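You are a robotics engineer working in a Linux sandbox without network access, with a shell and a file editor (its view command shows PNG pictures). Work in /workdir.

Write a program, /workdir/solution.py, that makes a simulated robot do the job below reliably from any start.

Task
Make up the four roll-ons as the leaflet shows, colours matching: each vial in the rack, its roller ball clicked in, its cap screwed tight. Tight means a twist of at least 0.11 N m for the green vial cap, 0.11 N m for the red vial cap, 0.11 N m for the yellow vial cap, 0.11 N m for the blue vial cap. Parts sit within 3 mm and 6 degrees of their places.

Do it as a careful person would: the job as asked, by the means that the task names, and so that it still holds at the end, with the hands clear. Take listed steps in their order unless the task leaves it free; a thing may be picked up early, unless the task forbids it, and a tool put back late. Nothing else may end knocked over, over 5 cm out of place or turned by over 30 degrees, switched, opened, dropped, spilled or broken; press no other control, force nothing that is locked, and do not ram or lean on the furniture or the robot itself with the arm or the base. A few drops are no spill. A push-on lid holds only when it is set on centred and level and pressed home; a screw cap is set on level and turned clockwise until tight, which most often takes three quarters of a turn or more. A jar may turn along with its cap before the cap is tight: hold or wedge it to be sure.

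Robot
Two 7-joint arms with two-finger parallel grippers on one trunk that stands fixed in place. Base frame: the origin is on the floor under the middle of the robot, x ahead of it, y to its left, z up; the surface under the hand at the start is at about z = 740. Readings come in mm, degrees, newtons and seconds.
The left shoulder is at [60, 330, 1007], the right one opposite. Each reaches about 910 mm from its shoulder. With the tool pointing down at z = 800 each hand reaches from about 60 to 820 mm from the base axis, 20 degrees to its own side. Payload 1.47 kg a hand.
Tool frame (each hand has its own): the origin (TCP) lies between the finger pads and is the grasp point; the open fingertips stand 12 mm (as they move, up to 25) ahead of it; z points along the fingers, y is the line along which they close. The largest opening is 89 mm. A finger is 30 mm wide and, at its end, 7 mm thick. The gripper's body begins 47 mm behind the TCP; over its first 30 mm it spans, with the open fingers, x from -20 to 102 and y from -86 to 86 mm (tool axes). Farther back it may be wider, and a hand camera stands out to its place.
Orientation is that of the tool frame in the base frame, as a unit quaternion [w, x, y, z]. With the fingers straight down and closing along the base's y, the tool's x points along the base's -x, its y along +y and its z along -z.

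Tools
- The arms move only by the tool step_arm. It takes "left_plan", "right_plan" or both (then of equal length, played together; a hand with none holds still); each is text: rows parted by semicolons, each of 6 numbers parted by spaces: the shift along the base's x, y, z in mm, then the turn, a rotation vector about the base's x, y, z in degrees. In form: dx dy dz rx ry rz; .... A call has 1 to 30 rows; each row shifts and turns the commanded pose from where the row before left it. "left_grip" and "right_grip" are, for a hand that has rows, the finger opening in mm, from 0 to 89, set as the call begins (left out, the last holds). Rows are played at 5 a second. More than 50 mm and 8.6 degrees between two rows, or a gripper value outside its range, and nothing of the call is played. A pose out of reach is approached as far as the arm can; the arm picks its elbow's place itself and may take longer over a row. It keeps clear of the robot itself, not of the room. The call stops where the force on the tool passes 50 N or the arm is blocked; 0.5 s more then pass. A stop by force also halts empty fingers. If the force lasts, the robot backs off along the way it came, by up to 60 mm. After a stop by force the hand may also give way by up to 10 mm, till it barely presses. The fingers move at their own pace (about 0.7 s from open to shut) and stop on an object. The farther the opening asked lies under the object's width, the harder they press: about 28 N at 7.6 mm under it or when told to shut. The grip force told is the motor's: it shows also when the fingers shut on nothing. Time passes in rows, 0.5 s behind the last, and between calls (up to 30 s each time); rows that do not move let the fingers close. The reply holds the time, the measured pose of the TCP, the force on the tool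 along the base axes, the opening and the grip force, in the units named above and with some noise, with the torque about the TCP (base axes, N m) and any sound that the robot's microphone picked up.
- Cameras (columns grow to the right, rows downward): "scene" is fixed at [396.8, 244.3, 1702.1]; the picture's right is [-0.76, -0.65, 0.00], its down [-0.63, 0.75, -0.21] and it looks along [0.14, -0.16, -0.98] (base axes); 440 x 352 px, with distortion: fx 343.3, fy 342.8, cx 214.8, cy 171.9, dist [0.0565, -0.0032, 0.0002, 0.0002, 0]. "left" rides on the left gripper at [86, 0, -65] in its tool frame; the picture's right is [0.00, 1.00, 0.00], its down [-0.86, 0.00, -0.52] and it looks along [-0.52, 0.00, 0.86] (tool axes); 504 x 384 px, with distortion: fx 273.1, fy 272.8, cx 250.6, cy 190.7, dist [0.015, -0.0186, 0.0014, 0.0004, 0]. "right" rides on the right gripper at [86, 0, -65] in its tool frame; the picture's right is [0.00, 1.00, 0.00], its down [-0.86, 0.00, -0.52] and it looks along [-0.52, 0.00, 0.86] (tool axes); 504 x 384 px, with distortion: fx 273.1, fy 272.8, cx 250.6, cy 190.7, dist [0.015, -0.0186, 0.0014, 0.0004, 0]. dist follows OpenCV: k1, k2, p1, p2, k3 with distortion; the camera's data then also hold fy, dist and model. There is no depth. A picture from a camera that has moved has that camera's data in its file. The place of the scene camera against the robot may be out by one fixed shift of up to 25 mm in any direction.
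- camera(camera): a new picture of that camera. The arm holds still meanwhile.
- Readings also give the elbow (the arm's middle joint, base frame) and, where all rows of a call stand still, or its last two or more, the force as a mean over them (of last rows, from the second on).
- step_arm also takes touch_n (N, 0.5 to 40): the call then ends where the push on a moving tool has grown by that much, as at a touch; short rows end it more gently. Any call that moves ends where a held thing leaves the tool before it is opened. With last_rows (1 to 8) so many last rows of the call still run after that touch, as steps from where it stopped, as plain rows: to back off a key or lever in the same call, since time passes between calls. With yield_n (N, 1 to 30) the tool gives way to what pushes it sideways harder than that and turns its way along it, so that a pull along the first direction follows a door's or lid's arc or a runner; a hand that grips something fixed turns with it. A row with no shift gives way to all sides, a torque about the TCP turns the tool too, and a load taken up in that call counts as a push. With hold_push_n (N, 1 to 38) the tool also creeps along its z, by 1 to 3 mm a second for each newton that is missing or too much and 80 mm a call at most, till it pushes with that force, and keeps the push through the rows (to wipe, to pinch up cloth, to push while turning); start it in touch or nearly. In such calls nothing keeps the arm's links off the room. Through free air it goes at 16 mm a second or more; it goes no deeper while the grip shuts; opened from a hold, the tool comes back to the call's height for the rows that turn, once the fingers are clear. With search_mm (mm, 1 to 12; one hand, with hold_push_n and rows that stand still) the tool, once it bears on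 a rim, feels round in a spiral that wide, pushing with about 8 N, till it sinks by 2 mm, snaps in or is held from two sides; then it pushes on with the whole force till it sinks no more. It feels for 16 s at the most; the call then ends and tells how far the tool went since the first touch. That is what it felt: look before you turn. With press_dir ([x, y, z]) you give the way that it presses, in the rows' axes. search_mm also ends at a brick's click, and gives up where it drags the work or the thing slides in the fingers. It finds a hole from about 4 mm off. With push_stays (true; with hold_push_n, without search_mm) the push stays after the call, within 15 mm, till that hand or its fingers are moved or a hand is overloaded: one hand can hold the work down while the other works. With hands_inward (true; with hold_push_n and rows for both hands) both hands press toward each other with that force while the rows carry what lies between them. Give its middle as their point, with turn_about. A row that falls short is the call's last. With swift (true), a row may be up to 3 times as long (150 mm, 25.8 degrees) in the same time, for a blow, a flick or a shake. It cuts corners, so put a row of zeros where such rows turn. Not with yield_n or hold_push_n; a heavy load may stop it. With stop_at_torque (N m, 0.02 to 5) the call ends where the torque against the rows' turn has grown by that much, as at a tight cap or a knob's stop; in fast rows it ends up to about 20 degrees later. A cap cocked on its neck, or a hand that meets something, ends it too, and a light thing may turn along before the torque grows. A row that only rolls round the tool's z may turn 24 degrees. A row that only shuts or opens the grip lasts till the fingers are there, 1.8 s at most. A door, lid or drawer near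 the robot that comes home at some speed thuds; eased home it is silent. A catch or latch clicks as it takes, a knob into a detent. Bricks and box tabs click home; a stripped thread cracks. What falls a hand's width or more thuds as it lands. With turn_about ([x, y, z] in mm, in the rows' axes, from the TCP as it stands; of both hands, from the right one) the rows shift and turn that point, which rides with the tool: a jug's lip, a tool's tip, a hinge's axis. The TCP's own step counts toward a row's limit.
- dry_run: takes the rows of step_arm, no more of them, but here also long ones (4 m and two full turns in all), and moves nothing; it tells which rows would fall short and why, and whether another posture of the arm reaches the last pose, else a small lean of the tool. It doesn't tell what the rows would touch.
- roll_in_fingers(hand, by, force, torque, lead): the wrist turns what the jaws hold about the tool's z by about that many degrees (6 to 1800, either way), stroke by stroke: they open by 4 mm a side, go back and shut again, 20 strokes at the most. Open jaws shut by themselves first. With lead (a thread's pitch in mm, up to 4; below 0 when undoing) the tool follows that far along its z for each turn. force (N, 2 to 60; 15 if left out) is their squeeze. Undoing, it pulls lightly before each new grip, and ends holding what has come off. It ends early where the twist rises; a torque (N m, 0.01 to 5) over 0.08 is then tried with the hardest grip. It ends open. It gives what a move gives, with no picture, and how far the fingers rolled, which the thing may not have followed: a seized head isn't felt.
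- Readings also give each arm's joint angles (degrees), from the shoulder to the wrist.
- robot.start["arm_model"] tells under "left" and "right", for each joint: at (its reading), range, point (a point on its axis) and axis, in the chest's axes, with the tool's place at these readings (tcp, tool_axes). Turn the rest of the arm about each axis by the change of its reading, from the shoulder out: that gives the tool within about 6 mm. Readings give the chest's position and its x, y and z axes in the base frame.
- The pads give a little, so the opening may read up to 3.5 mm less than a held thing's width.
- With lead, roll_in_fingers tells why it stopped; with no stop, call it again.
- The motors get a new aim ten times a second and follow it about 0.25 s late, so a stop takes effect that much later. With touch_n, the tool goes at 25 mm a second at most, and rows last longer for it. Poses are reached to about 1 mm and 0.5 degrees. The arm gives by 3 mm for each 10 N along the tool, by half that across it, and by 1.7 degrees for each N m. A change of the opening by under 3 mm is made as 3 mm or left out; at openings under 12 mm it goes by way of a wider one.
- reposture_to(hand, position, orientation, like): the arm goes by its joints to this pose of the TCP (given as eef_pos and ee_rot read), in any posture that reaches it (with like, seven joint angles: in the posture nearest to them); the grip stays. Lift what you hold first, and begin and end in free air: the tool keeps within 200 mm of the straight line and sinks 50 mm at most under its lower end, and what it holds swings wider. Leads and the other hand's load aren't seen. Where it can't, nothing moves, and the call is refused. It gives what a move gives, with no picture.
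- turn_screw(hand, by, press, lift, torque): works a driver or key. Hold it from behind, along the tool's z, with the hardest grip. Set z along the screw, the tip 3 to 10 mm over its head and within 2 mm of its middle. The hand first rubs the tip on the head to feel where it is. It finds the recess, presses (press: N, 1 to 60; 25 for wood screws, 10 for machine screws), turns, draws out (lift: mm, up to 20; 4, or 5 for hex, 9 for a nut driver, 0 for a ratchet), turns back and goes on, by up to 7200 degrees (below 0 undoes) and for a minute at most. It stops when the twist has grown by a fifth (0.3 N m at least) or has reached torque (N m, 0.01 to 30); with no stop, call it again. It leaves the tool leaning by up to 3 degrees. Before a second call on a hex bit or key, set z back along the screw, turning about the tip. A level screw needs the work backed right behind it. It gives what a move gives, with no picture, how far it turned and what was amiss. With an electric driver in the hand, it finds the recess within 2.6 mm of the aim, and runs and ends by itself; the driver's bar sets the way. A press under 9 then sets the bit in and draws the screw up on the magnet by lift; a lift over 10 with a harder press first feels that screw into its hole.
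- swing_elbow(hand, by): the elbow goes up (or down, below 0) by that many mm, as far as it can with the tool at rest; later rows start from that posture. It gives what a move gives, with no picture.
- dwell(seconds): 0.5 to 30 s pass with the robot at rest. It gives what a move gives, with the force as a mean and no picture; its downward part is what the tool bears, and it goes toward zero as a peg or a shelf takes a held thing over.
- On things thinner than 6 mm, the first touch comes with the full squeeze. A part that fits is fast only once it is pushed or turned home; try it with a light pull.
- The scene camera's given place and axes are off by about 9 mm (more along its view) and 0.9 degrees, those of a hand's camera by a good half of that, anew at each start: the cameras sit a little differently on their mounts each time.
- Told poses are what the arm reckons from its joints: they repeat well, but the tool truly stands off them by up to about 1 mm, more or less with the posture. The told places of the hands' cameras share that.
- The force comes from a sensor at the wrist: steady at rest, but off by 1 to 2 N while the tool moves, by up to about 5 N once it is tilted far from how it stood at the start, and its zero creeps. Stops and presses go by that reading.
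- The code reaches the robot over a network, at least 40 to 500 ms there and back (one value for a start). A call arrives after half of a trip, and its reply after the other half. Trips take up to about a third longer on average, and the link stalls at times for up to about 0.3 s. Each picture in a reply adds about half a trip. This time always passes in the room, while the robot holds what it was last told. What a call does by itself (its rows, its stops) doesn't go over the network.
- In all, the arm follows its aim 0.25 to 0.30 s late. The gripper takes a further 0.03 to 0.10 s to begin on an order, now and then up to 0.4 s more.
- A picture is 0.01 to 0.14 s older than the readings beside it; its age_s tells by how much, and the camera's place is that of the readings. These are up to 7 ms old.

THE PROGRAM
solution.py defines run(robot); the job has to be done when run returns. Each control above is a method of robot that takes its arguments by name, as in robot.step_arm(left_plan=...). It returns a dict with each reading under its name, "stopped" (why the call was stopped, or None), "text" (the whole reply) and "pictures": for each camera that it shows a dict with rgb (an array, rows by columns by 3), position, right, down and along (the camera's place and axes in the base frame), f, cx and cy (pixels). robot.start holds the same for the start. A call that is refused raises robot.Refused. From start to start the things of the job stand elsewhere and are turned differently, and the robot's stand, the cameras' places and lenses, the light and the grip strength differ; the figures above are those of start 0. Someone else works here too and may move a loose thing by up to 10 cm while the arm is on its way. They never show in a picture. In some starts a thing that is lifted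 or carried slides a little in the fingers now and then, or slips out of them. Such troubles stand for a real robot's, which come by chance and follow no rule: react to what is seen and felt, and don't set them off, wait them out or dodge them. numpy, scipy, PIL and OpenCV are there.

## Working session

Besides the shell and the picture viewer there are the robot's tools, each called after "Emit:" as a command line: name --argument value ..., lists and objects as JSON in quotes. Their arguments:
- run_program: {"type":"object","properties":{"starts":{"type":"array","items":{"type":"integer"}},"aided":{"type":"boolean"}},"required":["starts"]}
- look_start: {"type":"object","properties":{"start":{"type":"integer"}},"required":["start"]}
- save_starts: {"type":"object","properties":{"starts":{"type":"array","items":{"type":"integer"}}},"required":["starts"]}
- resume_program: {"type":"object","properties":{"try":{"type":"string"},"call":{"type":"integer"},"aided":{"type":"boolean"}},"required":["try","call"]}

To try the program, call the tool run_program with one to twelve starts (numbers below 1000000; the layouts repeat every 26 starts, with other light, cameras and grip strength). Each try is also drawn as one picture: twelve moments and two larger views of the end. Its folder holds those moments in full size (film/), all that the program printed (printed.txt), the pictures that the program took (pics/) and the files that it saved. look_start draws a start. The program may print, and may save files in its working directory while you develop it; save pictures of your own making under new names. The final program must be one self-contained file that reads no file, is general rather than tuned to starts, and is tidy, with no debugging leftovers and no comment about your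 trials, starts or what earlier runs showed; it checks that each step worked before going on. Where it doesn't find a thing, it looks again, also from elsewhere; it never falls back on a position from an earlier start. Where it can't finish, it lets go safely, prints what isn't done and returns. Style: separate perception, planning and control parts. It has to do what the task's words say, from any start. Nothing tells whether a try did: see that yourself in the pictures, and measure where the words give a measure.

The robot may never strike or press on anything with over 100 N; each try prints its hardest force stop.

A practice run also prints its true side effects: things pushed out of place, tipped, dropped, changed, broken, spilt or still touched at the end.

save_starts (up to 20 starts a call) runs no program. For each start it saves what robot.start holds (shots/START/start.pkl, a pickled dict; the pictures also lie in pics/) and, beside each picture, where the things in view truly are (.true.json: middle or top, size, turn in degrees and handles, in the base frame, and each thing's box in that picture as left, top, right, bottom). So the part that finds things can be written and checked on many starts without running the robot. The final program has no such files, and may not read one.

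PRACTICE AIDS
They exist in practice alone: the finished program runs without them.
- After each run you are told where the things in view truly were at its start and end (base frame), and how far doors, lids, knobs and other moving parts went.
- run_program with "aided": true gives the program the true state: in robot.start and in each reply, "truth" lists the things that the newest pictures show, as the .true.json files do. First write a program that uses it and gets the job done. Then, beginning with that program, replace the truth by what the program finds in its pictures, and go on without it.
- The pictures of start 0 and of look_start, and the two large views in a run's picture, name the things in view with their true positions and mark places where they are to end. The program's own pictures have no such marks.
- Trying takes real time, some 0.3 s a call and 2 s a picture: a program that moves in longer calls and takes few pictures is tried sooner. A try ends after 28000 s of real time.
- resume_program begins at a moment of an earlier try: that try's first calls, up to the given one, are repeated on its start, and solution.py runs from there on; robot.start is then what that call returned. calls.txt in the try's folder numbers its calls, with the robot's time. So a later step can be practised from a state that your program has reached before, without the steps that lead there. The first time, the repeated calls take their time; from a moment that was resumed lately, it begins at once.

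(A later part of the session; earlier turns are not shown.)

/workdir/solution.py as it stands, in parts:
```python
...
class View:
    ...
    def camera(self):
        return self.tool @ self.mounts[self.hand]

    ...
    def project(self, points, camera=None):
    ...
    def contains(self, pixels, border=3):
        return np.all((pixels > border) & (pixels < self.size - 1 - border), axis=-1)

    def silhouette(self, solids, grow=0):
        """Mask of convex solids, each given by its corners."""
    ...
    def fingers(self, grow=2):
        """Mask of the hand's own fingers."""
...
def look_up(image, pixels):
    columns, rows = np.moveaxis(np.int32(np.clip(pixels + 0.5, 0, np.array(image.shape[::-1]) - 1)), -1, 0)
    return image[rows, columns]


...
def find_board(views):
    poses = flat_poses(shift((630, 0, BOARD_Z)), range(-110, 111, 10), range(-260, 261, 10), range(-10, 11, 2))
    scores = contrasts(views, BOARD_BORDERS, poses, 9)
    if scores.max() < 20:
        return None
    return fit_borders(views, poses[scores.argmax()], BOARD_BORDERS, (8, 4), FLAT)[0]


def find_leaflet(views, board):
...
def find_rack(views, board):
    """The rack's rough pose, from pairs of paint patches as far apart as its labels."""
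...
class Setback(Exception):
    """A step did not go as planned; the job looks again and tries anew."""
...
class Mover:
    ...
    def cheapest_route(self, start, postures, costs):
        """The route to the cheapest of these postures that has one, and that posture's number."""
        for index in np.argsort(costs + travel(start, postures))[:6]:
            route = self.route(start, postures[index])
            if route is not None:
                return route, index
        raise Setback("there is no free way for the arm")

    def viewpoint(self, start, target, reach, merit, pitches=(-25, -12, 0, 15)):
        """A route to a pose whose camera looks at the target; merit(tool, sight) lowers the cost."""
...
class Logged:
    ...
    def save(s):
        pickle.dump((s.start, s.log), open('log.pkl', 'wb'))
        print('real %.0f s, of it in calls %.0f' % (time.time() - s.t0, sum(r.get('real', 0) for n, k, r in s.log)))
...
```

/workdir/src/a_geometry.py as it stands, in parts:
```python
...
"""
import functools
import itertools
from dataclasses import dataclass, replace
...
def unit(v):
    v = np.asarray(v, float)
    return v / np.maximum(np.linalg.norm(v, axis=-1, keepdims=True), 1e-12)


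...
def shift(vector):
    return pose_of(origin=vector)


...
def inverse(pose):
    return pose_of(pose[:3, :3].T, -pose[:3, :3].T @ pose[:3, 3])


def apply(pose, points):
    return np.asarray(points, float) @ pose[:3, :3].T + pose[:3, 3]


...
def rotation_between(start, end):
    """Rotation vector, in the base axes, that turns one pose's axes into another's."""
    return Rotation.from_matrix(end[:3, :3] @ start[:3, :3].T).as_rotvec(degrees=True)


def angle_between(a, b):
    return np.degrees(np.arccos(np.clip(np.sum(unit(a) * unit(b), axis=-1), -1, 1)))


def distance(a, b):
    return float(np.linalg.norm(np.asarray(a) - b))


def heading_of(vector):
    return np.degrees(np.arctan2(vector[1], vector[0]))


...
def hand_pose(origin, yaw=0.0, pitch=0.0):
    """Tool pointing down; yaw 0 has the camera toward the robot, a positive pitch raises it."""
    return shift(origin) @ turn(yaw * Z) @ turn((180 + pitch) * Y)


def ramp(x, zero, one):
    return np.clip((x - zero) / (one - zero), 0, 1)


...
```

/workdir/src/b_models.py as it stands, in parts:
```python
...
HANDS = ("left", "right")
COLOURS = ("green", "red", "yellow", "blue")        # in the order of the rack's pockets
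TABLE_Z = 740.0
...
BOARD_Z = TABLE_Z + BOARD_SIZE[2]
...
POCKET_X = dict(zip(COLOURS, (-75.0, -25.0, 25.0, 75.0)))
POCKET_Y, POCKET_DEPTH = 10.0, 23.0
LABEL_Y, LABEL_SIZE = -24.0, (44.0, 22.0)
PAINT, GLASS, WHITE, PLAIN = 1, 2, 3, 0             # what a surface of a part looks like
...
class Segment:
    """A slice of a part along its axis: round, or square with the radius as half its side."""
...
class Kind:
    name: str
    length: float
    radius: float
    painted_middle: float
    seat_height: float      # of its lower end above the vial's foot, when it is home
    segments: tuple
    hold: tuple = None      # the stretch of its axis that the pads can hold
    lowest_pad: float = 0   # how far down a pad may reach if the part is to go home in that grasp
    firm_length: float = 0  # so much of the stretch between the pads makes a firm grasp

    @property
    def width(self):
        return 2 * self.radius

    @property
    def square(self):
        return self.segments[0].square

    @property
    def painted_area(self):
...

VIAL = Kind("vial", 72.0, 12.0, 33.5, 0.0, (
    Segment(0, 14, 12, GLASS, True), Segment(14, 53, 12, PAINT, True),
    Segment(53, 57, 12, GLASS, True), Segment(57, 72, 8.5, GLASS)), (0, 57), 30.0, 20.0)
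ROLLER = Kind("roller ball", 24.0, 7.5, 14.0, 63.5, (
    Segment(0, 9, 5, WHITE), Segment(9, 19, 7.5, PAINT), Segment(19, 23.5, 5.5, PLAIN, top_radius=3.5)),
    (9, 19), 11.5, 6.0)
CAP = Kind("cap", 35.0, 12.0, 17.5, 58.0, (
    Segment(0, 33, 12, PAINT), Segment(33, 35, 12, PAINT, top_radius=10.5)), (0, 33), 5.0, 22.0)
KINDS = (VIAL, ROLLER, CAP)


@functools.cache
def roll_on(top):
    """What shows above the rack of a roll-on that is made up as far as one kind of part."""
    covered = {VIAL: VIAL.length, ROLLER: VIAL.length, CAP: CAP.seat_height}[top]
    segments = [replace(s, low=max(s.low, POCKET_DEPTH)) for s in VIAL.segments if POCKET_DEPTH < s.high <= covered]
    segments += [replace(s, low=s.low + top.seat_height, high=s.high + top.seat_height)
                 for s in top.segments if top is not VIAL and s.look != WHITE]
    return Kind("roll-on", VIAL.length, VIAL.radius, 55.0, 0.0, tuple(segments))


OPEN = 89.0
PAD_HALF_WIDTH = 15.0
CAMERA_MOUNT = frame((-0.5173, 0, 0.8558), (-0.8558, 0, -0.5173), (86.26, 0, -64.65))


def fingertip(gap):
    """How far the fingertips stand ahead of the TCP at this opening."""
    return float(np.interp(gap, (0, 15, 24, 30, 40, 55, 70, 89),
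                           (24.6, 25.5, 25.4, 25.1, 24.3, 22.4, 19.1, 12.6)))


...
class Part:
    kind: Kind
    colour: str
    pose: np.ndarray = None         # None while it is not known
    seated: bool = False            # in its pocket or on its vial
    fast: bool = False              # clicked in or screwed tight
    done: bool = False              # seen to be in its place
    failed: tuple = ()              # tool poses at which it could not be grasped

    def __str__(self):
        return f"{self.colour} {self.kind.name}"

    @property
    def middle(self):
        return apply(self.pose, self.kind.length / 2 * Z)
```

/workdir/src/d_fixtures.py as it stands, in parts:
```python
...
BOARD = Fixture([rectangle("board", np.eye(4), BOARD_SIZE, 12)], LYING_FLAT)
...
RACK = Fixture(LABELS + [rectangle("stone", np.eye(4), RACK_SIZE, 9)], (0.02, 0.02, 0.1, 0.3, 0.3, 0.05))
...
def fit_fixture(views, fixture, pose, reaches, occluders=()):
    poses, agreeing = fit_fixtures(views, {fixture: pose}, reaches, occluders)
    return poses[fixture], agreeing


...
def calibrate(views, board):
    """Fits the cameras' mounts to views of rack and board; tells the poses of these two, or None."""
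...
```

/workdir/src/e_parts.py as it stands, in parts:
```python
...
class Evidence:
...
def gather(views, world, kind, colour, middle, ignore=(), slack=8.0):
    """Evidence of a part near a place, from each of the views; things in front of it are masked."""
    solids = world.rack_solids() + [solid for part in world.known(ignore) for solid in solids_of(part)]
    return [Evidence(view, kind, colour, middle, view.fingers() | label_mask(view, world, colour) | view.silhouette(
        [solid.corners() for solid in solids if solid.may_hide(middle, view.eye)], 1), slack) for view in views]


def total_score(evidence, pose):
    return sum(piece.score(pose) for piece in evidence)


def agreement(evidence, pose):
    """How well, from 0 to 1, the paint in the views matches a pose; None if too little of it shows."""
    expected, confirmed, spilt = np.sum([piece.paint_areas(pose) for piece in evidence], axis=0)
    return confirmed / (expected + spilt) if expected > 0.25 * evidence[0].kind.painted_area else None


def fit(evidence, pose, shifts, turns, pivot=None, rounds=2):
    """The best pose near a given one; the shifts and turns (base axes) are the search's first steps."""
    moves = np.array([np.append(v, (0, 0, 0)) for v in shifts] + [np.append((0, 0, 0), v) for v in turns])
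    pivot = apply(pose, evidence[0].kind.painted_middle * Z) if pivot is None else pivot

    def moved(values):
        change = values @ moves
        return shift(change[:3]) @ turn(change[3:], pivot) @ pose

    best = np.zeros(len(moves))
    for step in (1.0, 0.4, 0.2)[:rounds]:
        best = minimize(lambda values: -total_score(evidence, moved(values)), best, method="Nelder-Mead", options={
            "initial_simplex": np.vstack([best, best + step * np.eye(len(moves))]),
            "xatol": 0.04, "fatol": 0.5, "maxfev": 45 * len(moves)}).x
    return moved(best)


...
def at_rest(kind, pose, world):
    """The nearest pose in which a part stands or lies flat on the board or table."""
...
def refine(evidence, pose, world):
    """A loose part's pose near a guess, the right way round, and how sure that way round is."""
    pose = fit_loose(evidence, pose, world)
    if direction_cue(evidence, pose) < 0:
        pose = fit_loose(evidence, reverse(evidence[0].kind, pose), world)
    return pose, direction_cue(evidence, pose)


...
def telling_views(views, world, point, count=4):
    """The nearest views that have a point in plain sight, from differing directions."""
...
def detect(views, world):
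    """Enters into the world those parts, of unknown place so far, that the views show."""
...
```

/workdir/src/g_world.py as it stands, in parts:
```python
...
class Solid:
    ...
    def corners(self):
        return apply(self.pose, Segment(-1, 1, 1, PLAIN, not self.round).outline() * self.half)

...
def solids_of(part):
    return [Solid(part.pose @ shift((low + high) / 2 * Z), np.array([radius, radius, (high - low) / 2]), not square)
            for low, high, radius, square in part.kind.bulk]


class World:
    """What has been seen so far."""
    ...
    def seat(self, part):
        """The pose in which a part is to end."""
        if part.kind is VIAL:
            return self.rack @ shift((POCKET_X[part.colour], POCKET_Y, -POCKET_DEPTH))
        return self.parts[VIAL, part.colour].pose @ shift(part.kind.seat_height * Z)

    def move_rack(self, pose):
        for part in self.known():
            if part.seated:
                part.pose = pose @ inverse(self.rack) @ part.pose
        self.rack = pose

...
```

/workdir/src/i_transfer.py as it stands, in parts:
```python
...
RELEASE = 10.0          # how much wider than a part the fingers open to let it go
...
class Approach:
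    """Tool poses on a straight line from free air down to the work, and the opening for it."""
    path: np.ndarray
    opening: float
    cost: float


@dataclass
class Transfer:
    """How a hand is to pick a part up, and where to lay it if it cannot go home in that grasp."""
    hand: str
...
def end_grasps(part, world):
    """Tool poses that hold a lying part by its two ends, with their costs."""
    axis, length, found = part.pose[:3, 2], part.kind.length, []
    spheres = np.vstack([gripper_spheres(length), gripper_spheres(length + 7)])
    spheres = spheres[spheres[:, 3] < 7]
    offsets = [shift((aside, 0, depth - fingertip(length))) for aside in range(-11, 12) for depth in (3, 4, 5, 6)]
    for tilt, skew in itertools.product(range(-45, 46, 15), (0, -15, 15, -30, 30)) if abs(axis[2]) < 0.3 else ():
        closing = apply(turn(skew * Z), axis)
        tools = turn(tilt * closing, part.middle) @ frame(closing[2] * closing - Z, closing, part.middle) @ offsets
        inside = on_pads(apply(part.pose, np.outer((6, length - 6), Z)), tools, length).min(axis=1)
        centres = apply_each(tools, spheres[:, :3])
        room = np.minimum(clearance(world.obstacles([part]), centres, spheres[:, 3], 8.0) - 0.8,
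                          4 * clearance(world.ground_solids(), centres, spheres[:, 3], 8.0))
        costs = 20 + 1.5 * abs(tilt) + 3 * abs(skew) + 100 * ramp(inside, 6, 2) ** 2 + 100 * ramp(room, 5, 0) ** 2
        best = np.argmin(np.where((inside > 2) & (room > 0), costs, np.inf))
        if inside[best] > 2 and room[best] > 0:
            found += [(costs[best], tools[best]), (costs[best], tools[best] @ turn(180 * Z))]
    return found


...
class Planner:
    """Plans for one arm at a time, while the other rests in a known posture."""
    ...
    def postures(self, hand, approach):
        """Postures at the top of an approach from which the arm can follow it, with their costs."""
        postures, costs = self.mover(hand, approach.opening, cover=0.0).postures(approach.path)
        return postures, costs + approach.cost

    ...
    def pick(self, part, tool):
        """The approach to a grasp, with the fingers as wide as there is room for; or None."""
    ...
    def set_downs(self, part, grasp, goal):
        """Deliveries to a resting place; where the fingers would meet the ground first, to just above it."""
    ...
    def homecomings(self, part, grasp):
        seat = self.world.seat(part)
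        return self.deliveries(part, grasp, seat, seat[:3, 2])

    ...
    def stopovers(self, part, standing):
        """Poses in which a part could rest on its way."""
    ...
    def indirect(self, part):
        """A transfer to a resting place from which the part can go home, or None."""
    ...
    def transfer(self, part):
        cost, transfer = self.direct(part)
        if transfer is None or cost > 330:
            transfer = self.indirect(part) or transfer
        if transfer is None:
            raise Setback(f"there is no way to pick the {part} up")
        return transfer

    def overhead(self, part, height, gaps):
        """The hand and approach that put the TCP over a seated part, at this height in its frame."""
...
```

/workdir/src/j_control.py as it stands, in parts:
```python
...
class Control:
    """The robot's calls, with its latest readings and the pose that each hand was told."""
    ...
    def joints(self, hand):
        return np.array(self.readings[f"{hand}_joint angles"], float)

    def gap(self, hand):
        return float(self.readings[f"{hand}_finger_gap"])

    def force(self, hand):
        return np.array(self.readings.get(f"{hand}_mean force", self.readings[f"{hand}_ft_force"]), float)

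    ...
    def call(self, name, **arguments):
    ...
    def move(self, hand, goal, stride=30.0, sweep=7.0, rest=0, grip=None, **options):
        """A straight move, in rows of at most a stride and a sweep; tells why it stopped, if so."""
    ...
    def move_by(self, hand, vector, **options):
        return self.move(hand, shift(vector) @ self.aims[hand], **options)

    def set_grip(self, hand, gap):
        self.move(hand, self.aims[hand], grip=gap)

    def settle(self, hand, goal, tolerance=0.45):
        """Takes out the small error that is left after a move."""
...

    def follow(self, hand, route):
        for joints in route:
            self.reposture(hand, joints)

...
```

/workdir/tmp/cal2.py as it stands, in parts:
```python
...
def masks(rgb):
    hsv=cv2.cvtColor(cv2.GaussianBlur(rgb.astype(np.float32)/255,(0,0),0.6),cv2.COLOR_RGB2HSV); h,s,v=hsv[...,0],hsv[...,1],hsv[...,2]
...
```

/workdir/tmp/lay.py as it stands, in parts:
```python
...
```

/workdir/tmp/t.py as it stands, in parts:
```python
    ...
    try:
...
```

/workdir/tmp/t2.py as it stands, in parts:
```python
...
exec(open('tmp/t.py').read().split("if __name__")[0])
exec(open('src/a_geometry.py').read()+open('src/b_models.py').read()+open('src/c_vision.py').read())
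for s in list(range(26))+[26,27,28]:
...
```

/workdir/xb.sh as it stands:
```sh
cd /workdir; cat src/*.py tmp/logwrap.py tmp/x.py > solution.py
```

```bash
cd /workdir && python3 - <<'EOF'
p='src/i_transfer.py'; s=open(p).read()
s=s.replace("itertools.product(range(-45, 46, 15), (0, -15","itertools.product(range(-60, 61, 15), (0, -15")
s=s.replace('''        if transfer is None or cost > 330:
            transfer = self.indirect(part) or transfer
''','''        if transfer is None or cost > 330 or transfer.pick.cost > 100:
            transfer = min(filter(None, (transfer, self.indirect(part))), default=None,
                           key=lambda way: way.pick.cost + 50 * (way.stopover is not None) + cost / 4 * (way is transfer))
''')
open(p,'w').write(s)
EOF
python3 tmp/t.py
```

```text
8 green roller ball left * tilt 45 span 24 open 40 cost 54 firm 1.0 [-8.   0.  21.4] skew 0 2s
11 green roller ball left * tilt 60 span 15 open 31 cost 105 firm 0.7 [-6.7  0.  26. ] skew 90 4s
18 blue roller ball right * tilt 15 span 24 open 35 cost 40 firm 1.0 [-10.   -0.   20.4] skew 0 3s
25 blue roller ball right * tilt 60 span 25 open 41 cost 41 firm 1.0 [-10.    0.   19.4] skew 30 2s
22 yellow roller ball left * tilt 60 span 24 open 40 cost 19 firm 1.0 [-10.    0.   20.4] skew 180 2s
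12 blue roller ball left * tilt 0 span 15 open 31 cost 0 firm 1.0 [-1.5  0.  19. ] skew 90 2s
7 red roller ball left * tilt 45 span 15 open 20 cost 194 firm 1.0 [-11.6   0.   18.6] skew 90 2s
13 yellow roller ball right * tilt 15 span 24 open 40 cost 37 firm 1.0 [10.   0.  20.4] skew 0 2s
15 blue roller ball left * tilt 30 span 15 open 31 cost 23 firm 1.0 [ 7.   0.  21.7] skew 90 1s
1 yellow cap right * tilt 0 span 35 open 51 cost 14 firm 1.0 [ 2.   0.  18.7] skew 180 4s
19 green cap left * tilt 0 span 35 open 51 cost 0 firm 1.0 [-9.   0.  18.7] skew 180 8s
19 red cap right * tilt 0 span 24 open 35 cost 41 firm 1.0 [ 4.   0.  14.4] skew 90 2s
25 green vial left * tilt 60 span 24 open 29 cost 266 firm 1.0 [ 1.9 -0.  31.8] skew 90 1s
```

```bash
cd /workdir && python3 - <<'EOF'
p='src/b_models.py'; s=open(p).read()
s=s.replace('''    firm_length: float = 0  # so much of the stretch between the pads makes a firm grasp
''','''    firm_length: float = 0  # so much of the stretch between the pads makes a firm grasp
    entry: float = 0        # how far above home it meets the rack or what it goes onto
    proud: float = 0        # how far above home it rests until it is clicked in or screwed down
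''')
a=s.index('VIAL = Kind('); b=s.index('OPEN = 89')
s=s[:a]+'''VIAL = Kind(
    "vial", length=72.0, radius=12.0, painted_middle=33.5, seat_height=0.0,
    segments=(Segment(0, 14, 12, GLASS, True), Segment(14, 53, 12, PAINT, True),
              Segment(53, 57, 12, GLASS, True), Segment(57, 72, 8.5, GLASS)),
    hold=(0, 57), lowest_pad=30.0, firm_length=20.0, entry=POCKET_DEPTH)
ROLLER = Kind(
    "roller ball", length=24.0, radius=7.5, painted_middle=14.0, seat_height=63.5,
    segments=(Segment(0, 9, 5, WHITE), Segment(9, 19, 7.5, PAINT), Segment(19, 23.5, 5.5, PLAIN, top_radius=3.5)),
    hold=(9, 19), lowest_pad=11.5, firm_length=6.0, entry=8.5, proud=1.0)
CAP = Kind(
    "cap", length=35.0, radius=12.0, painted_middle=17.5, seat_height=58.0,
    segments=(Segment(0, 33, 12, PAINT), Segment(33, 35, 12, PAINT, top_radius=10.5)),
    hold=(0, 33), lowest_pad=5.0, firm_length=22.0, entry=29.5, proud=5.0)
KINDS = (VIAL, ROLLER, CAP)
THREAD_LEAD = 2.5


@functools.cache
def roll_on(top, proud=0.0):
    """What shows above the rack of a roll-on that is made up as far as one kind of part."""
    height = top.seat_height + proud
    bare = height if top is CAP else VIAL.length
    segments = [replace(s, low=max(s.low, POCKET_DEPTH), high=min(s.high, bare))
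                for s in VIAL.segments if s.high > POCKET_DEPTH]
    segments += [replace(s, low=s.low + height, high=s.high + height)
                 for s in top.segments if top is not VIAL and s.look != WHITE]
    return Kind("roll-on", VIAL.length, VIAL.radius, 55.0, 0.0, tuple(segments))


'''+s[b:]
s=s.replace('''    failed: tuple = ()              # tool poses at which it could not be grasped
''','''    failed: tuple = ()              # tool poses at which it could not be grasped
    last_seen: np.ndarray = None    # where its middle was before it went missing
''')
s=s.rstrip('\n')+'''

    def lose(self):
        self.last_seen, self.pose, self.failed = self.middle, None, ()
        self.seated = self.fast = self.done = False
'''
open(p,'w').write(s)

p='src/g_world.py'; s=open(p).read()
s=s.replace('''    def move_rack(self, pose):''','''    def stack(self, colour):
        """The seated parts of one roll-on, from the bottom up."""
        return [self.parts[kind, colour] for kind in KINDS if self.parts[kind, colour].seated]

    def move_rack(self, pose):''')
open(p,'w').write(s)

p='src/e_parts.py'; s=open(p).read()
s=s.replace('''def fit(evidence, pose, shifts, turns, pivot=None, rounds=2):
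    """The best pose near a given one; the shifts and turns (base axes) are the search's first steps."""''','''def fit(evidence, pose, shifts, turns, pivot=None, rounds=2, stiffness=0.0):
    """The best pose near a given one; the shifts and turns (base axes) are the search's first steps."""''')
s=s.replace('''    best = np.zeros(len(moves))
    for step in (1.0, 0.4, 0.2)[:rounds]:
        best = minimize(lambda values: -total_score(evidence, moved(values)), best, method="Nelder-Mead", options={''','''    def loss(values):
        return stiffness * np.linalg.norm(values) - total_score(evidence, moved(values))

    best = np.zeros(len(moves))
    for step in (1.0, 0.4, 0.2)[:rounds]:
        best = minimize(loss, best, method="Nelder-Mead", options={''')
open(p,'w').write(s)

p='src/j_control.py'; s=open(p).read()
s=s.replace('''    def follow(self, hand, route):''','''    def roll(self, hand, angle, **options):
        """Turns what the fingers hold; tells how far they rolled and why they stopped, if so."""
        stopped = self.call("roll_in_fingers", hand=hand, by=angle, **options)
        self.aims[hand] = self.tool(hand)
        return abs(float(self.readings["fingers rolled"])), stopped

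    def follow(self, hand, route):''')
open(p,'w').write(s)
EOF
cat > src/e_track.py <<'EOF'


# ======================================================================================
# Perception: keeping track of what is known
# ======================================================================================

def outlines(parts):
    return [solid.corners() for part in parts for solid in solids_of(part)]


def labels_match(views, world):
    """Whether the rack's labels, as far as they can be seen, are where they are thought to be."""
    inner = np.array([(x, LABEL_Y + y, 0.4) for x in np.linspace(-18, 18, 5) for y in (-7, 0, 7)])
    hits = []
    for view in views:
        hidden = view.fingers(4) | view.silhouette(outlines(world.known()), 3)
        for colour, x in POCKET_X.items():
            pixels = view.project(apply(world.rack, inner + x * X))
            hits += list(look_up(view.masks[colour], pixels)[view.contains(pixels) & ~look_up(hidden, pixels)])
    return len(hits) < 8 or np.mean(hits) > 0.6


def track_rack(views, world):
    """Fits the rack anew, also where it has been moved; tells whether that worked."""
    reaches = (5, 3, 2, 2)
    if not labels_match(views[-1:], world):
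        rough, reaches = find_rack(views, world.board), (12, 8) + reaches
        if rough is None:
            return False
        world.move_rack(rough)
    pose, agreeing = fit_fixture(views, RACK, world.rack, reaches, outlines(world.known()))
    if agreeing < 45 * len(views):
        return False
    world.move_rack(pose)
    return all(labels_match([view], world) for view in views)


def fit_roll_on(views, world, colour, top, proud=0.0):
    """How a roll-on that is made up so far leans in its pocket: the evidence and the vial's pose."""
    stack = world.stack(colour)
    foot = world.seat(stack[0])
    evidence = gather(views, world, roll_on(top, proud), colour, apply(foot, 55 * Z), stack)
    return evidence, fit(evidence, foot, [], 1.5 * foot[:3, :2].T, foot[:3, 3], stiffness=6.0)


def track_roll_on(views, world, colour):
    """Fits a roll-on anew; tells by how much its top part stands too high, or None if it is not there."""
    stack = world.stack(colour)
    top = stack[-1]
    proud = 0.0 if top.fast else top.kind.proud
    evidence, pose = fit_roll_on(views, world, colour, top.kind, proud)
    if len(stack) > 1:
        if total_score(evidence, pose) < total_score(*fit_roll_on(views, world, colour, stack[-2].kind)):
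            return None
    elif (agreement(evidence, pose) or 1) < 0.4:
        return None
    for part in stack:
        part.pose = pose @ shift((part.kind.seat_height + proud * (part is top)) * Z)
    if top.kind is VIAL:
        return (fit(evidence, pose, [3 * pose[:3, 2]], 1.5 * pose[:3, :2].T)[:3, 3] - pose[:3, 3]) @ pose[:3, 2]
    heights = np.arange(-2.0, 11.0, 2.0)
    scores = [total_score(*fit_roll_on(views, world, colour, top.kind, proud + height)) for height in heights]
    return heights[np.argmax(scores)]


def track_part(views, world, part):
    """Fits a loose part anew; tells how sure its way round is, or None if it is not there."""
    evidence = gather(views, world, part.kind, part.colour, part.middle, [part], slack=12)
    pose, cue = refine(evidence, part.pose, world)
    matches = [match for piece in evidence for match in [agreement([piece], pose)] if match is not None]
    if not matches:
        return 0.0
    if min(matches) < 0.3 or np.mean(matches) < 0.5:
        return None
    part.pose = pose
    return cue


def track_neighbours(views, world, part):
    """Fits the loose parts near a part anew, and takes note of any that have gone from their places."""
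    for other in world.known([part]):
        telling = [] if other.seated else telling_views(views, world, other.middle)
        if len(telling) < 2:
            continue
        evidence = gather(telling, world, other.kind, other.colour, other.middle, [other])
        match = agreement(evidence, other.pose)
        if match is not None and match < 0.15:
            other.lose()
        elif match is not None and distance(other.middle, part.middle) < 90:
            pose = refine(evidence, other.pose, world)[0]
            if (agreement(evidence, pose) or 0) > match:
                other.pose = pose


def glance_at(view, world, part):
    """Where one view shows a part that lies as it was known to, but for a slide; None if it is not there."""
    evidence = gather([view], world, part.kind, part.colour, part.middle, [part])
    spins = [4 * Z] * int(part.kind is VIAL)
    pose = fit(evidence, part.pose, [1.5 * X, 1.5 * Y], spins, stiffness=4.0)
    match = agreement(evidence, pose)
    if match is None:
        return part.pose
    return pose if match > 0.45 and distance(pose[:3, 3], part.pose[:3, 3]) < 6 else None


def fit_held(view, world, part, slide):
    """Where the hand's own camera shows a held part, if it can only slide one way and pivot on the pads."""
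    evidence = gather([view], world, part.kind, part.colour, part.middle, [part])
    pivots = [4 * view.tool[:3, 1]] * int(part.kind is not ROLLER)
    pose = fit(evidence, part.pose, [1.5 * slide], pivots, rounds=3, stiffness=3.0)
    return pose if (agreement(evidence, pose) or 0) > 0.4 else None
EOF
cat > src/k_job.py <<'EOF'


# ======================================================================================
# Control: free moves and looking
# ======================================================================================

PARKING = {"left": hand_pose((330, 340, 1070)), "right": hand_pose((330, -300, 1070))}


class Pilot:
    """Takes the arms through free air. One of them works while the other is parked."""

    def __init__(self, control, world):
        self.control, self.world, self.working = control, world, None
        self.planner = Planner(world, control.arms, {hand: control.joints(hand) for hand in HANDS})

    def go(self, hand, postures, costs, part=None, grasp=None):
        mover = self.planner.mover(hand, self.control.gap(hand), part, grasp)
        self.control.follow(hand, mover.cheapest_route(self.control.joints(hand), postures, costs)[0])

    def park_both(self):
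        for hand in HANDS:
            self.go(hand, *self.planner.mover(hand, OPEN).postures([PARKING[hand]]))
            self.planner.resting[hand] = self.control.joints(hand)

    def take_over(self, hand):
        if self.working not in (None, hand):
            self.go(self.working, self.planner.resting[self.working][None], np.zeros(1))
        self.working = hand

    def hands_for(self, point):
        """Both hands, the one that suits a point better first."""
        bias = {"left": 90, "right": -90, None: 0}[self.working]
        return HANDS if point[1] + bias > 0 else HANDS[::-1]

    def aim_camera(self, hand, target, reach, merit):
        route = self.planner.mover(hand, OPEN).viewpoint(self.control.joints(hand), target, reach, merit)
        self.take_over(hand)
        if self.control.gap(hand) < OPEN - 5:
            self.control.set_grip(hand, OPEN)
        self.control.follow(hand, route)


class Inspector:
    """Takes pictures where they are needed, and enters what they show into the world."""

    SURE = {VIAL: 0.5, ROLLER: 0.3, CAP: 0.25}      # direction cues that settle a part's way round

    def __init__(self, control, world, pilot):
        self.control, self.world, self.pilot = control, world, pilot
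        self.mounts = {hand: CAMERA_MOUNT for hand in HANDS}

    def view(self, hand):
        return self.control.view(hand, self.mounts)

    def look(self, target, reach, earlier=(), liking=lambda tool, sight: 0, hands=None):
        """A view of a target, from another direction than the earlier ones."""
        def merit(tool, sight):
            apart = min([angle_between(sight, view.camera[:3, 2]) for view in earlier] + [45])
            return 300 * apart / 45 + liking(tool, sight)

        *others, last = hands or self.pilot.hands_for(target)
        for hand in others:
            with contextlib.suppress(Setback):
                self.pilot.aim_camera(hand, target, reach, merit)
                return self.view(hand)
        self.pilot.aim_camera(last, target, reach, merit)
        return self.view(last)

    def look_around(self, target, reach, count=2, **options):
        views = []
        for _ in range(count):
            views.append(self.look(target, reach, views, **options))
        return views

    def calibration_views(self, hand):
        views = []

        def variety(tool, sight):
            turned = [np.linalg.norm(rotation_between(view.tool, tool)) for view in views]
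            tilted = [angle_between(view.tool[:3, 2], tool[:3, 2]) for view in views]
            return 4 * min(turned + [70]) + 6 * min(tilted + [25])

        for _ in range(5):
            views.append(self.look(self.world.rack[:3, 3], 240, liking=variety, hands=[hand]))
        return views

    def overview(self, attempt):
        """Views from high up of the table before the robot, from other places at each attempt."""
        return [self.look(np.array([580, side * (100 + 60 * attempt), TABLE_Z]), 420, hands=[hand])
                for hand, side in zip(HANDS, (1, -1))]

    def survey(self, views):
        """Finds the large things, calibrates the cameras on them and finds the parts; tells whether that worked."""
        world = self.world
        self.mounts.update({hand: CAMERA_MOUNT for hand in HANDS})
        world.board = find_board(views)
        world.rack = None if world.board is None else find_rack(views, world.board)
        if world.rack is None:
            return False
        near, wide = [], list(views)
        for hand, side in zip(HANDS, (1, -1)):
            near += self.calibration_views(hand)
            wide += self.look_around(apply(world.board, (10, side * 240, 0)), 360, hands=[hand])
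            wide.append(self.look(apply(world.board, (100, side * 70, 0)), 300, hands=[hand]))
        poses = calibrate(wide + near, world.board)
        if poses is None:
            return False
        world.rack, world.board = poses[RACK], poses[BOARD]
        world.leaflet = find_leaflet(wide, world.board)
        if world.leaflet is None:
            return False
        detect(wide + near, world)
        return True

    def search(self, part):
        """Looks for a part: where it was last seen, then over the board, then around it."""
        places = [apply(self.world.board, (x, y, 0)) for x, ys in (
            (70, (0, 200, -200)), (-90, (-200, 0, 200)), (0, (400, -400)), (-280, (-280, 0, 280))) for y in ys]
        if part.last_seen is not None:
            last = np.append(part.last_seen[:2], BOARD_Z)
            places = [last] + sorted(places, key=lambda place: distance(place, last))
        for place in places:
            with contextlib.suppress(Setback):
                detect(self.look_around(place, 280, 3), self.world)
            if part.pose is not None:
                return
        raise Setback(f"the {part} is nowhere to be seen")

    def inspect(self, part):
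        """Finds a loose part's exact pose from close by."""
        def liking(tool, sight):
            end_on = abs(sight @ part.pose[:3, 2])
            return 200 * ramp(end_on, 0.3, 0.7) if part.kind is CAP else 200 * ramp(end_on, 0.6, 0.3)

        if part.pose is None:
            self.search(part)
        views = [self.look(part.middle, 205, liking=liking)]
        while len(views) < 5:
            views.append(self.look(part.middle, 205, views, liking))
            cue = track_part(views, self.world, part)
            if cue is None:
                part.lose()
                raise Setback(f"the {part} is not where it was")
            if cue > self.SURE[part.kind]:
                break
        track_neighbours(views, self.world, part)
        detect(views, self.world)

    def inspect_rack(self):
        """Finds the exact poses of the rack and of what stands in it; tells how high each top part stands."""
        world = self.world

        def liking(tool, sight):
            return 200 * ramp(sight @ world.rack[:3, 1], -0.3, 0.1)        # the labels are to show

        for reach in (240, 240, 340):
            before = world.rack
            views = self.look_around(apply(before, 25 * Z), reach, liking=liking)
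            if track_rack(views, world) and distance(world.rack[:3, 3], before[:3, 3]) < 30:
                return {world.stack(colour)[-1]: track_roll_on(views, world, colour)
                        for colour in COLOURS if world.stack(colour)}
        raise Setback("the rack is not where it was")


# ======================================================================================
# Control: handling the parts
# ======================================================================================

CAP_GRASP_HEIGHT = 39.5     # of the TCP over the lower end of a cap that is screwed down
TWIST = 0.2                 # N m: what the caps are tightened to, well above the 0.11 asked for
HARDEST_PRESS = 47.0


class Handler:
    """Picks the parts up and fits them, checking each step by sight, touch or sound."""

    def __init__(self, control, world, pilot, inspector):
        self.control, self.world, self.pilot, self.inspector = control, world, pilot, inspector
        self.planner = pilot.planner
        self.part = self.grasp = None       # what the working hand holds, and the tool's pose in its frame
        self.source = None                  # the approach by which that was picked up
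        self.top = None                     # while the hand is on an approach: where it is free again

    @property
    def hand(self):
        return self.pilot.working

    @property
    def tool(self):
        return self.control.tool(self.hand)

    def enter(self, hand, approach, postures=None):
        """Goes to the top of an approach."""
        self.pilot.take_over(hand)
        if self.part is None:
            self.control.set_grip(hand, approach.opening)
        self.pilot.go(hand, *(postures or self.planner.postures(hand, approach)), self.part, self.grasp)
        self.top = approach.path[0]
        self.check_hold()

    def lower(self, goal, way_out, gently, beyond=0.0):
        """Lowers the tool to a goal, gently at the last; tells whether it touched something."""
        ready = shift(gently * way_out) @ goal
        if self.control.move(self.hand, ready, stride=10, touch_n=7):
            return True
        self.control.settle(self.hand, ready)
        return bool(self.control.move_by(self.hand, -(gently + beyond) * way_out, stride=1.5, touch_n=4))

    def height_over(self, goal, way_out):
        return (self.tool[:3, 3] - goal[:3, 3]) @ way_out

    def withdraw(self):
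        if self.top is not None:
            top, self.top = self.top, None
            self.control.move(self.hand, top, stride=12)
            self.check_hold()

    def check_hold(self):
        """Keeps a held part's pose up to date, and notices when it has slipped out."""
        if self.part is not None:
            part, part.pose = self.part, self.tool @ inverse(self.grasp)
            if self.control.gap(self.hand) < 6:
                self.part = self.grasp = None
                part.lose()
                raise Setback(f"the {part} slipped out of the fingers")

    def release(self):
        self.check_hold()
        self.control.set_grip(self.hand, self.control.gap(self.hand) + RELEASE)
        self.part = self.grasp = None
        self.withdraw()

    def pick_up(self, part, transfer):
        approach, known = transfer.pick, part.pose
        self.enter(transfer.hand, approach)
        seen = glance_at(self.inspector.view(self.hand), self.world, part)
        if seen is None:
            part.lose()
            raise Setback(f"the {part} has been moved")
        grasp = inverse(known) @ approach.path[-1]
        goal, part.pose = seen @ grasp, seen
        self.lower(goal, approach.way_out, 18)
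        part.failed += (goal,)
        if self.height_over(goal, approach.way_out) > 2.5:
            raise Setback(f"the fingers met something on their way to the {part}")
        grasp = shift(inverse(seen)[:3, :3] @ approach.way_out * self.height_over(goal, approach.way_out)) @ grasp
        self.control.set_grip(self.hand, 0)
        if self.control.gap(self.hand) < 6:
            self.control.set_grip(self.hand, approach.opening)
            raise Setback(f"the fingers missed the {part}")
        self.part, self.grasp, self.source = part, grasp, approach
        self.withdraw()
        part.failed = ()

    def check_grasp(self, slide, tolerance):
        """Looks at how the part sits in the fingers, and takes small changes into account."""
        part = self.part
        seen = fit_held(self.inspector.view(self.hand), self.world, part, slide)
        ends = np.outer((0, part.kind.length), Z)
        if (seen is None or abs(self.control.gap(self.hand) - part.kind.width) > 2
                or np.linalg.norm(apply(seen, ends) - apply(part.pose, ends), axis=1).max() > tolerance):
            raise Setback(f"the {part} does not sit in the fingers as it should")
        part.pose, self.grasp = seen, inverse(seen) @ self.tool

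    def put_down(self, goals=()):
        """Lays the held part down: at one of the goals, at another free spot, or where it came from."""
        part, hand = self.part, self.hand
        goals = itertools.chain(goals, self.planner.stopovers(part, False))
        ways = (self.planner.best(hand, self.planner.set_downs(part, self.grasp, goal)) for goal in goals)
        approach = next(filter(None, ways), (self.source,))[0]
        self.enter(hand, approach)
        self.lower(approach.path[-1], approach.way_out, 20, beyond=1.0)
        self.release()
        part.pose = at_rest(part.kind, part.pose, self.world)

    def fit_in(self):
        """Takes the held part home: a vial into its pocket, a roller into its neck, a cap onto it."""
        part, hand, kind = self.part, self.hand, self.part.kind
        self.check_grasp(np.cross(self.tool[:3, 1], Z), 4.0)
        way = self.planner.best(hand, self.planner.homecomings(part, self.grasp))
        if way is None:
            raise Setback(f"the {part} cannot go home in this grasp")
        approach, planned = way[0], self.grasp
        self.enter(hand, approach)
        if not labels_match([self.inspector.view(hand)], self.world):
            raise Setback("the rack has been moved")
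        self.check_grasp(part.pose[:3, 2], 2.0)
        way_out = approach.way_out
        goal = shift(kind.proud * way_out) @ approach.path[-1] @ inverse(planned) @ self.grasp
        self.control.sounds.clear()
        touched = self.lower(goal, way_out, kind.entry - kind.proud + 5, beyond=4.0)
        if touched and self.height_over(goal, way_out) > 2.5:
            self.control.move(hand, self.control.aims[hand], hold_push_n=10, search_mm=5, press_dir=list(-way_out))
        self.check_hold()
        if not touched or abs(self.height_over(goal, way_out)) > 3:
            raise Setback(f"the {part} did not go into its place")
        part.fast = kind is VIAL or (kind is ROLLER and self.press_home(way_out))
        self.release()
        part.seated = True
        part.pose = self.world.seat(part) @ shift(kind.proud * (not part.fast) * Z)

    def press_home(self, way_out):
        """Presses ever harder until a snap is heard; tells whether it was."""
        start, unloaded = self.control.aims[self.hand], self.control.force(self.hand)
        for _ in range(20):
            push = (self.control.force(self.hand) - unloaded) @ way_out
            if "snap" in self.control.sounds or push > HARDEST_PRESS:
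                break
            if self.control.move_by(self.hand, -np.interp(push, (30, 45), (1.5, 0.7)) * way_out, rest=1):
                break
        self.control.move(self.hand, start)
        return "snap" in self.control.sounds

    def get_over(self, part, height, gaps):
        """Goes to the top of an approach along a seated part's axis; tells that approach."""
        hand, approach, *postures = self.planner.overhead(part, height, gaps)
        self.enter(hand, approach, postures)
        if not labels_match([self.inspector.view(hand)], self.world):
            raise Setback("the rack has been moved")
        return approach

    def click_in(self, roller):
        """Presses a roller that sits in its vial home with the fingertips."""
        approach = self.get_over(roller, ROLLER.length + fingertip(0), (0,))
        goal, way_out = approach.path[-1], approach.way_out
        self.control.sounds.clear()
        if self.lower(goal, way_out, 8, beyond=4.0) and abs(self.height_over(goal, way_out)) < 3:
            roller.fast = self.press_home(way_out)
        self.withdraw()
        if not roller.fast:
            raise Setback(f"the {roller} did not click in")

    def screw_down(self, cap):
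        approach = self.get_over(cap, CAP_GRASP_HEIGHT - CAP.proud, (CAP.width + 12, CAP.width))
        if self.lower(approach.path[-1], approach.way_out, 25):
            raise Setback(f"the fingers met something on their way to the {cap}")
        for _ in range(2):
            rolled, stopped = self.control.roll(self.hand, 720, force=15, torque=TWIST, lead=THREAD_LEAD)
            if stopped:
                break
        cap.fast = "torque asked for" in (stopped or "")
        self.top = shift(approach.path[0][:3, 3] - approach.path[-1][:3, 3]) @ self.tool
        self.withdraw()
        if not cap.fast:
            raise Setback(f"the {cap} did not get tight")

    def recover(self):
        """Gets the working hand free and empty."""
        for _ in range(3):
            with contextlib.suppress(Setback):
                self.withdraw()
                self.check_hold()
                if self.part is not None:
                    self.put_down()
                return


# ======================================================================================
# The job
# ======================================================================================

class Job:
    PATIENCE = 8        # attempts at each part

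    def __init__(self, robot):
        self.control, self.world = Control(robot), World()
        self.pilot = Pilot(self.control, self.world)
        self.inspector = Inspector(self.control, self.world, self.pilot)
        self.handler = Handler(self.control, self.world, self.pilot, self.inspector)
        self.attempts = dict.fromkeys(self.world.parts.values(), 0)
        self.rack_checked = False

    def get_to_know(self):
        pictures = self.control.robot.start["pictures"]
        views = [self.control.view(hand, self.inspector.mounts, pictures[hand]) for hand in HANDS]
        self.world.board = find_board(views)
        self.pilot.park_both()
        for attempt in range(4):
            with contextlib.suppress(Setback):
                if self.inspector.survey(self.inspector.overview(attempt) if attempt else views):
                    return
        raise Setback("the board, the rack and the leaflet could not be made out")

    def next_part(self):
        """The next part in the leaflet's order: all vials, then all rollers, then all caps."""
        parts = self.world.parts
        due = [part for (kind, colour), part in parts.items() if not part.done and self.attempts[part] < self.PATIENCE
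               and all(parts[below, colour].done for below in KINDS[:KINDS.index(kind)])]
        return min(due, key=lambda part: (KINDS.index(part.kind), self.attempts[part]), default=None)

    def check_rack(self):
        """Looks at what stands in the rack; a part is done only if it is seen in its place."""
        for part, excess in self.inspector.inspect_rack().items():
            print(f"   {part}: {excess}")
            if excess is None:
                part.lose()
            else:
                part.done = part.fast
        self.rack_checked = True

    def work_on(self, part):
        if not self.rack_checked:
            self.check_rack()
        if not part.seated:
            self.inspector.inspect(part)
            transfer = self.pilot.planner.transfer(part)
            self.handler.pick_up(part, transfer)
            if transfer.stopover is not None:
                self.handler.put_down([transfer.stopover])
                return
            self.handler.fit_in()
            self.check_rack()
        if part.seated and not part.fast:
            (self.handler.screw_down if part.kind is CAP else self.handler.click_in)(part)
            self.check_rack()

    def run(self):
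        self.get_to_know()
        while (part := self.next_part()) is not None:
            self.attempts[part] += 1
            try:
                self.work_on(part)
            except Setback as setback:
                print(f"Setback: {setback}.")
                self.rack_checked = False
                self.handler.recover()
        self.pilot.take_over(None)


def run(robot):
    job = Job(robot)
    try:
        job.run()
    except Setback as setback:
        print(f"Stopped: {setback}.")
    left = [str(part) for part in job.world.parts.values() if not part.done]
    print(f"Not done: {', '.join(left)}." if left else "All four roll-ons are made up.")
EOF
python3 - <<'EOF'
p='/workdir/src/a_geometry.py'; s=open(p).read()
s=s.replace("import functools\n","import contextlib\nimport functools\n"); open(p,'w').write(s)
p='/workdir/src/i_transfer.py'; s=open(p).read()
s=s.replace('''    opening: float
    cost: float
''','''    opening: float
    cost: float

    @property
    def way_out(self):
        return unit(self.path[0, :3, 3] - self.path[-1, :3, 3])
'''); open(p,'w').write(s)
EOF
cat > tmp/x.py <<'EOF'

# ---- dev tracing
import traceback, types
_R=None
def _d(v):
    if isinstance(v,np.ndarray) and v.shape==(4,4): return '(%.1f %.1f %.1f|%.2f %.2f %.2f)'%(*v[:3,3],*v[:3,2])
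    if isinstance(v,np.ndarray): return str(v.round(2))
    if isinstance(v,(float,np.floating)): return '%.2f'%v
    if isinstance(v,Part): return str(v)
    if isinstance(v,Transfer): return '%s tilt%.0f open%.0f cost%.0f%s'%(v.hand,angle_between(v.pick.path[-1][:3,2],-Z),v.pick.opening,v.pick.cost,' STOPOVER' if v.stopover is not None else '')
    if isinstance(v,(bool,np.bool_,int,str)) or v is None: return str(v)
    return '.'
def _state(): return {'rack':_J.world.rack,'board':_J.world.board,'leaflet':_J.world.leaflet,'mounts':dict(_J.inspector.mounts),'parts':{str(p):(p.pose,p.seated,p.fast,p.done) for p in _J.world.parts.values()},'resting':dict(_J.pilot.planner.resting),'working':_J.pilot.working,'held':(str(_J.handler.part),_J.handler.grasp,_J.handler.top)}
def _trace(owner,name,extra=None):
    f=owner[name] if isinstance(owner,dict) else getattr(owner,name)
    def g(*a,**k):
        before=[x.pose for x in a if isinstance(x,Part)]
        _R.log.append(('mark',{'part':name+' '+' '.join(str(x) for x in a if isinstance(x,(Part,str))),'state':_state()},{}))
        t=time.time(); r=f(*a,**k)
        print('%4d %4.0fs %s(%s) -> %s %s'%(sum(n!='mark' for n,_,_ in _R.log),time.time()-_R.t0,name,', '.join(str(x) for x in a if isinstance(x,(Part,str))),_d(r),extra(r,before,*a) if extra else ''),flush=True)
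        return r
    if isinstance(owner,dict): owner[name]=g
    else: setattr(owner,name,g)
def _moved(r,before,*a):
    p=[x for x in a if isinstance(x,Part)][0]; new=r if isinstance(r,np.ndarray) else p.pose
    if new is None or before[0] is None: return ''
    m=p.kind.painted_middle*Z
    return 'moved %s turned %.1f'%((apply(new,m)-apply(before[0],m)).round(1),angle_between(new[:3,2],before[0][:3,2]))
_G=globals()
for _n in ('track_part','glance_at','fit_held'): _trace(_G,_n,_moved)
_trace(_G,'track_rack',lambda r,b,v,w:_d(w.rack)+' yaw %.1f'%heading_of(w.rack[:3,0]))
_trace(_G,'track_roll_on',lambda r,b,v,w,c:'neck off '+str(apply(inverse(w.seat(w.parts[VIAL,c])),apply(w.parts[VIAL,c].pose,72*Z))[:2].round(1)) )
_trace(Planner,'transfer'); _trace(Inspector,'search'); _trace(Inspector,'survey',lambda r,b,s,v:'missing '+str([str(p) for p in s.world.parts.values() if p.pose is None]))
_trace(Handler,'lower',lambda r,b,s,goal,way,*a:'height %.1f lateral %.1f force %s'%(s.height_over(goal,way),np.linalg.norm(np.cross(s.tool[:3,3]-goal[:3,3],way)),s.control.force(s.hand).round(1)))
for _n in ('pick_up','fit_in','put_down','press_home','click_in','screw_down','recover'): _trace(Handler,_n,lambda r,b,s,*a:'gap %.1f'%s.control.gap(s.hand))
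_trace(Control,'roll',lambda r,b,*a:str(r))
_init=Job.__init__
def _ini(s,robot):
    global _J; _J=s; _init(s,robot)
Job.__init__=_ini
_run=run
def run(robot):
    global _R
    _R=Logged(robot)
    try: _run(_R)
    except Exception: traceback.print_exc(file=__import__('sys').stdout)
    finally: _R.save()
EOF
sh xb.sh; python3 -m py_compile solution.py && python3 -m pyflakes solution.py 2>&1 | head
```

```text
python3.13: No module named pyflakes
```

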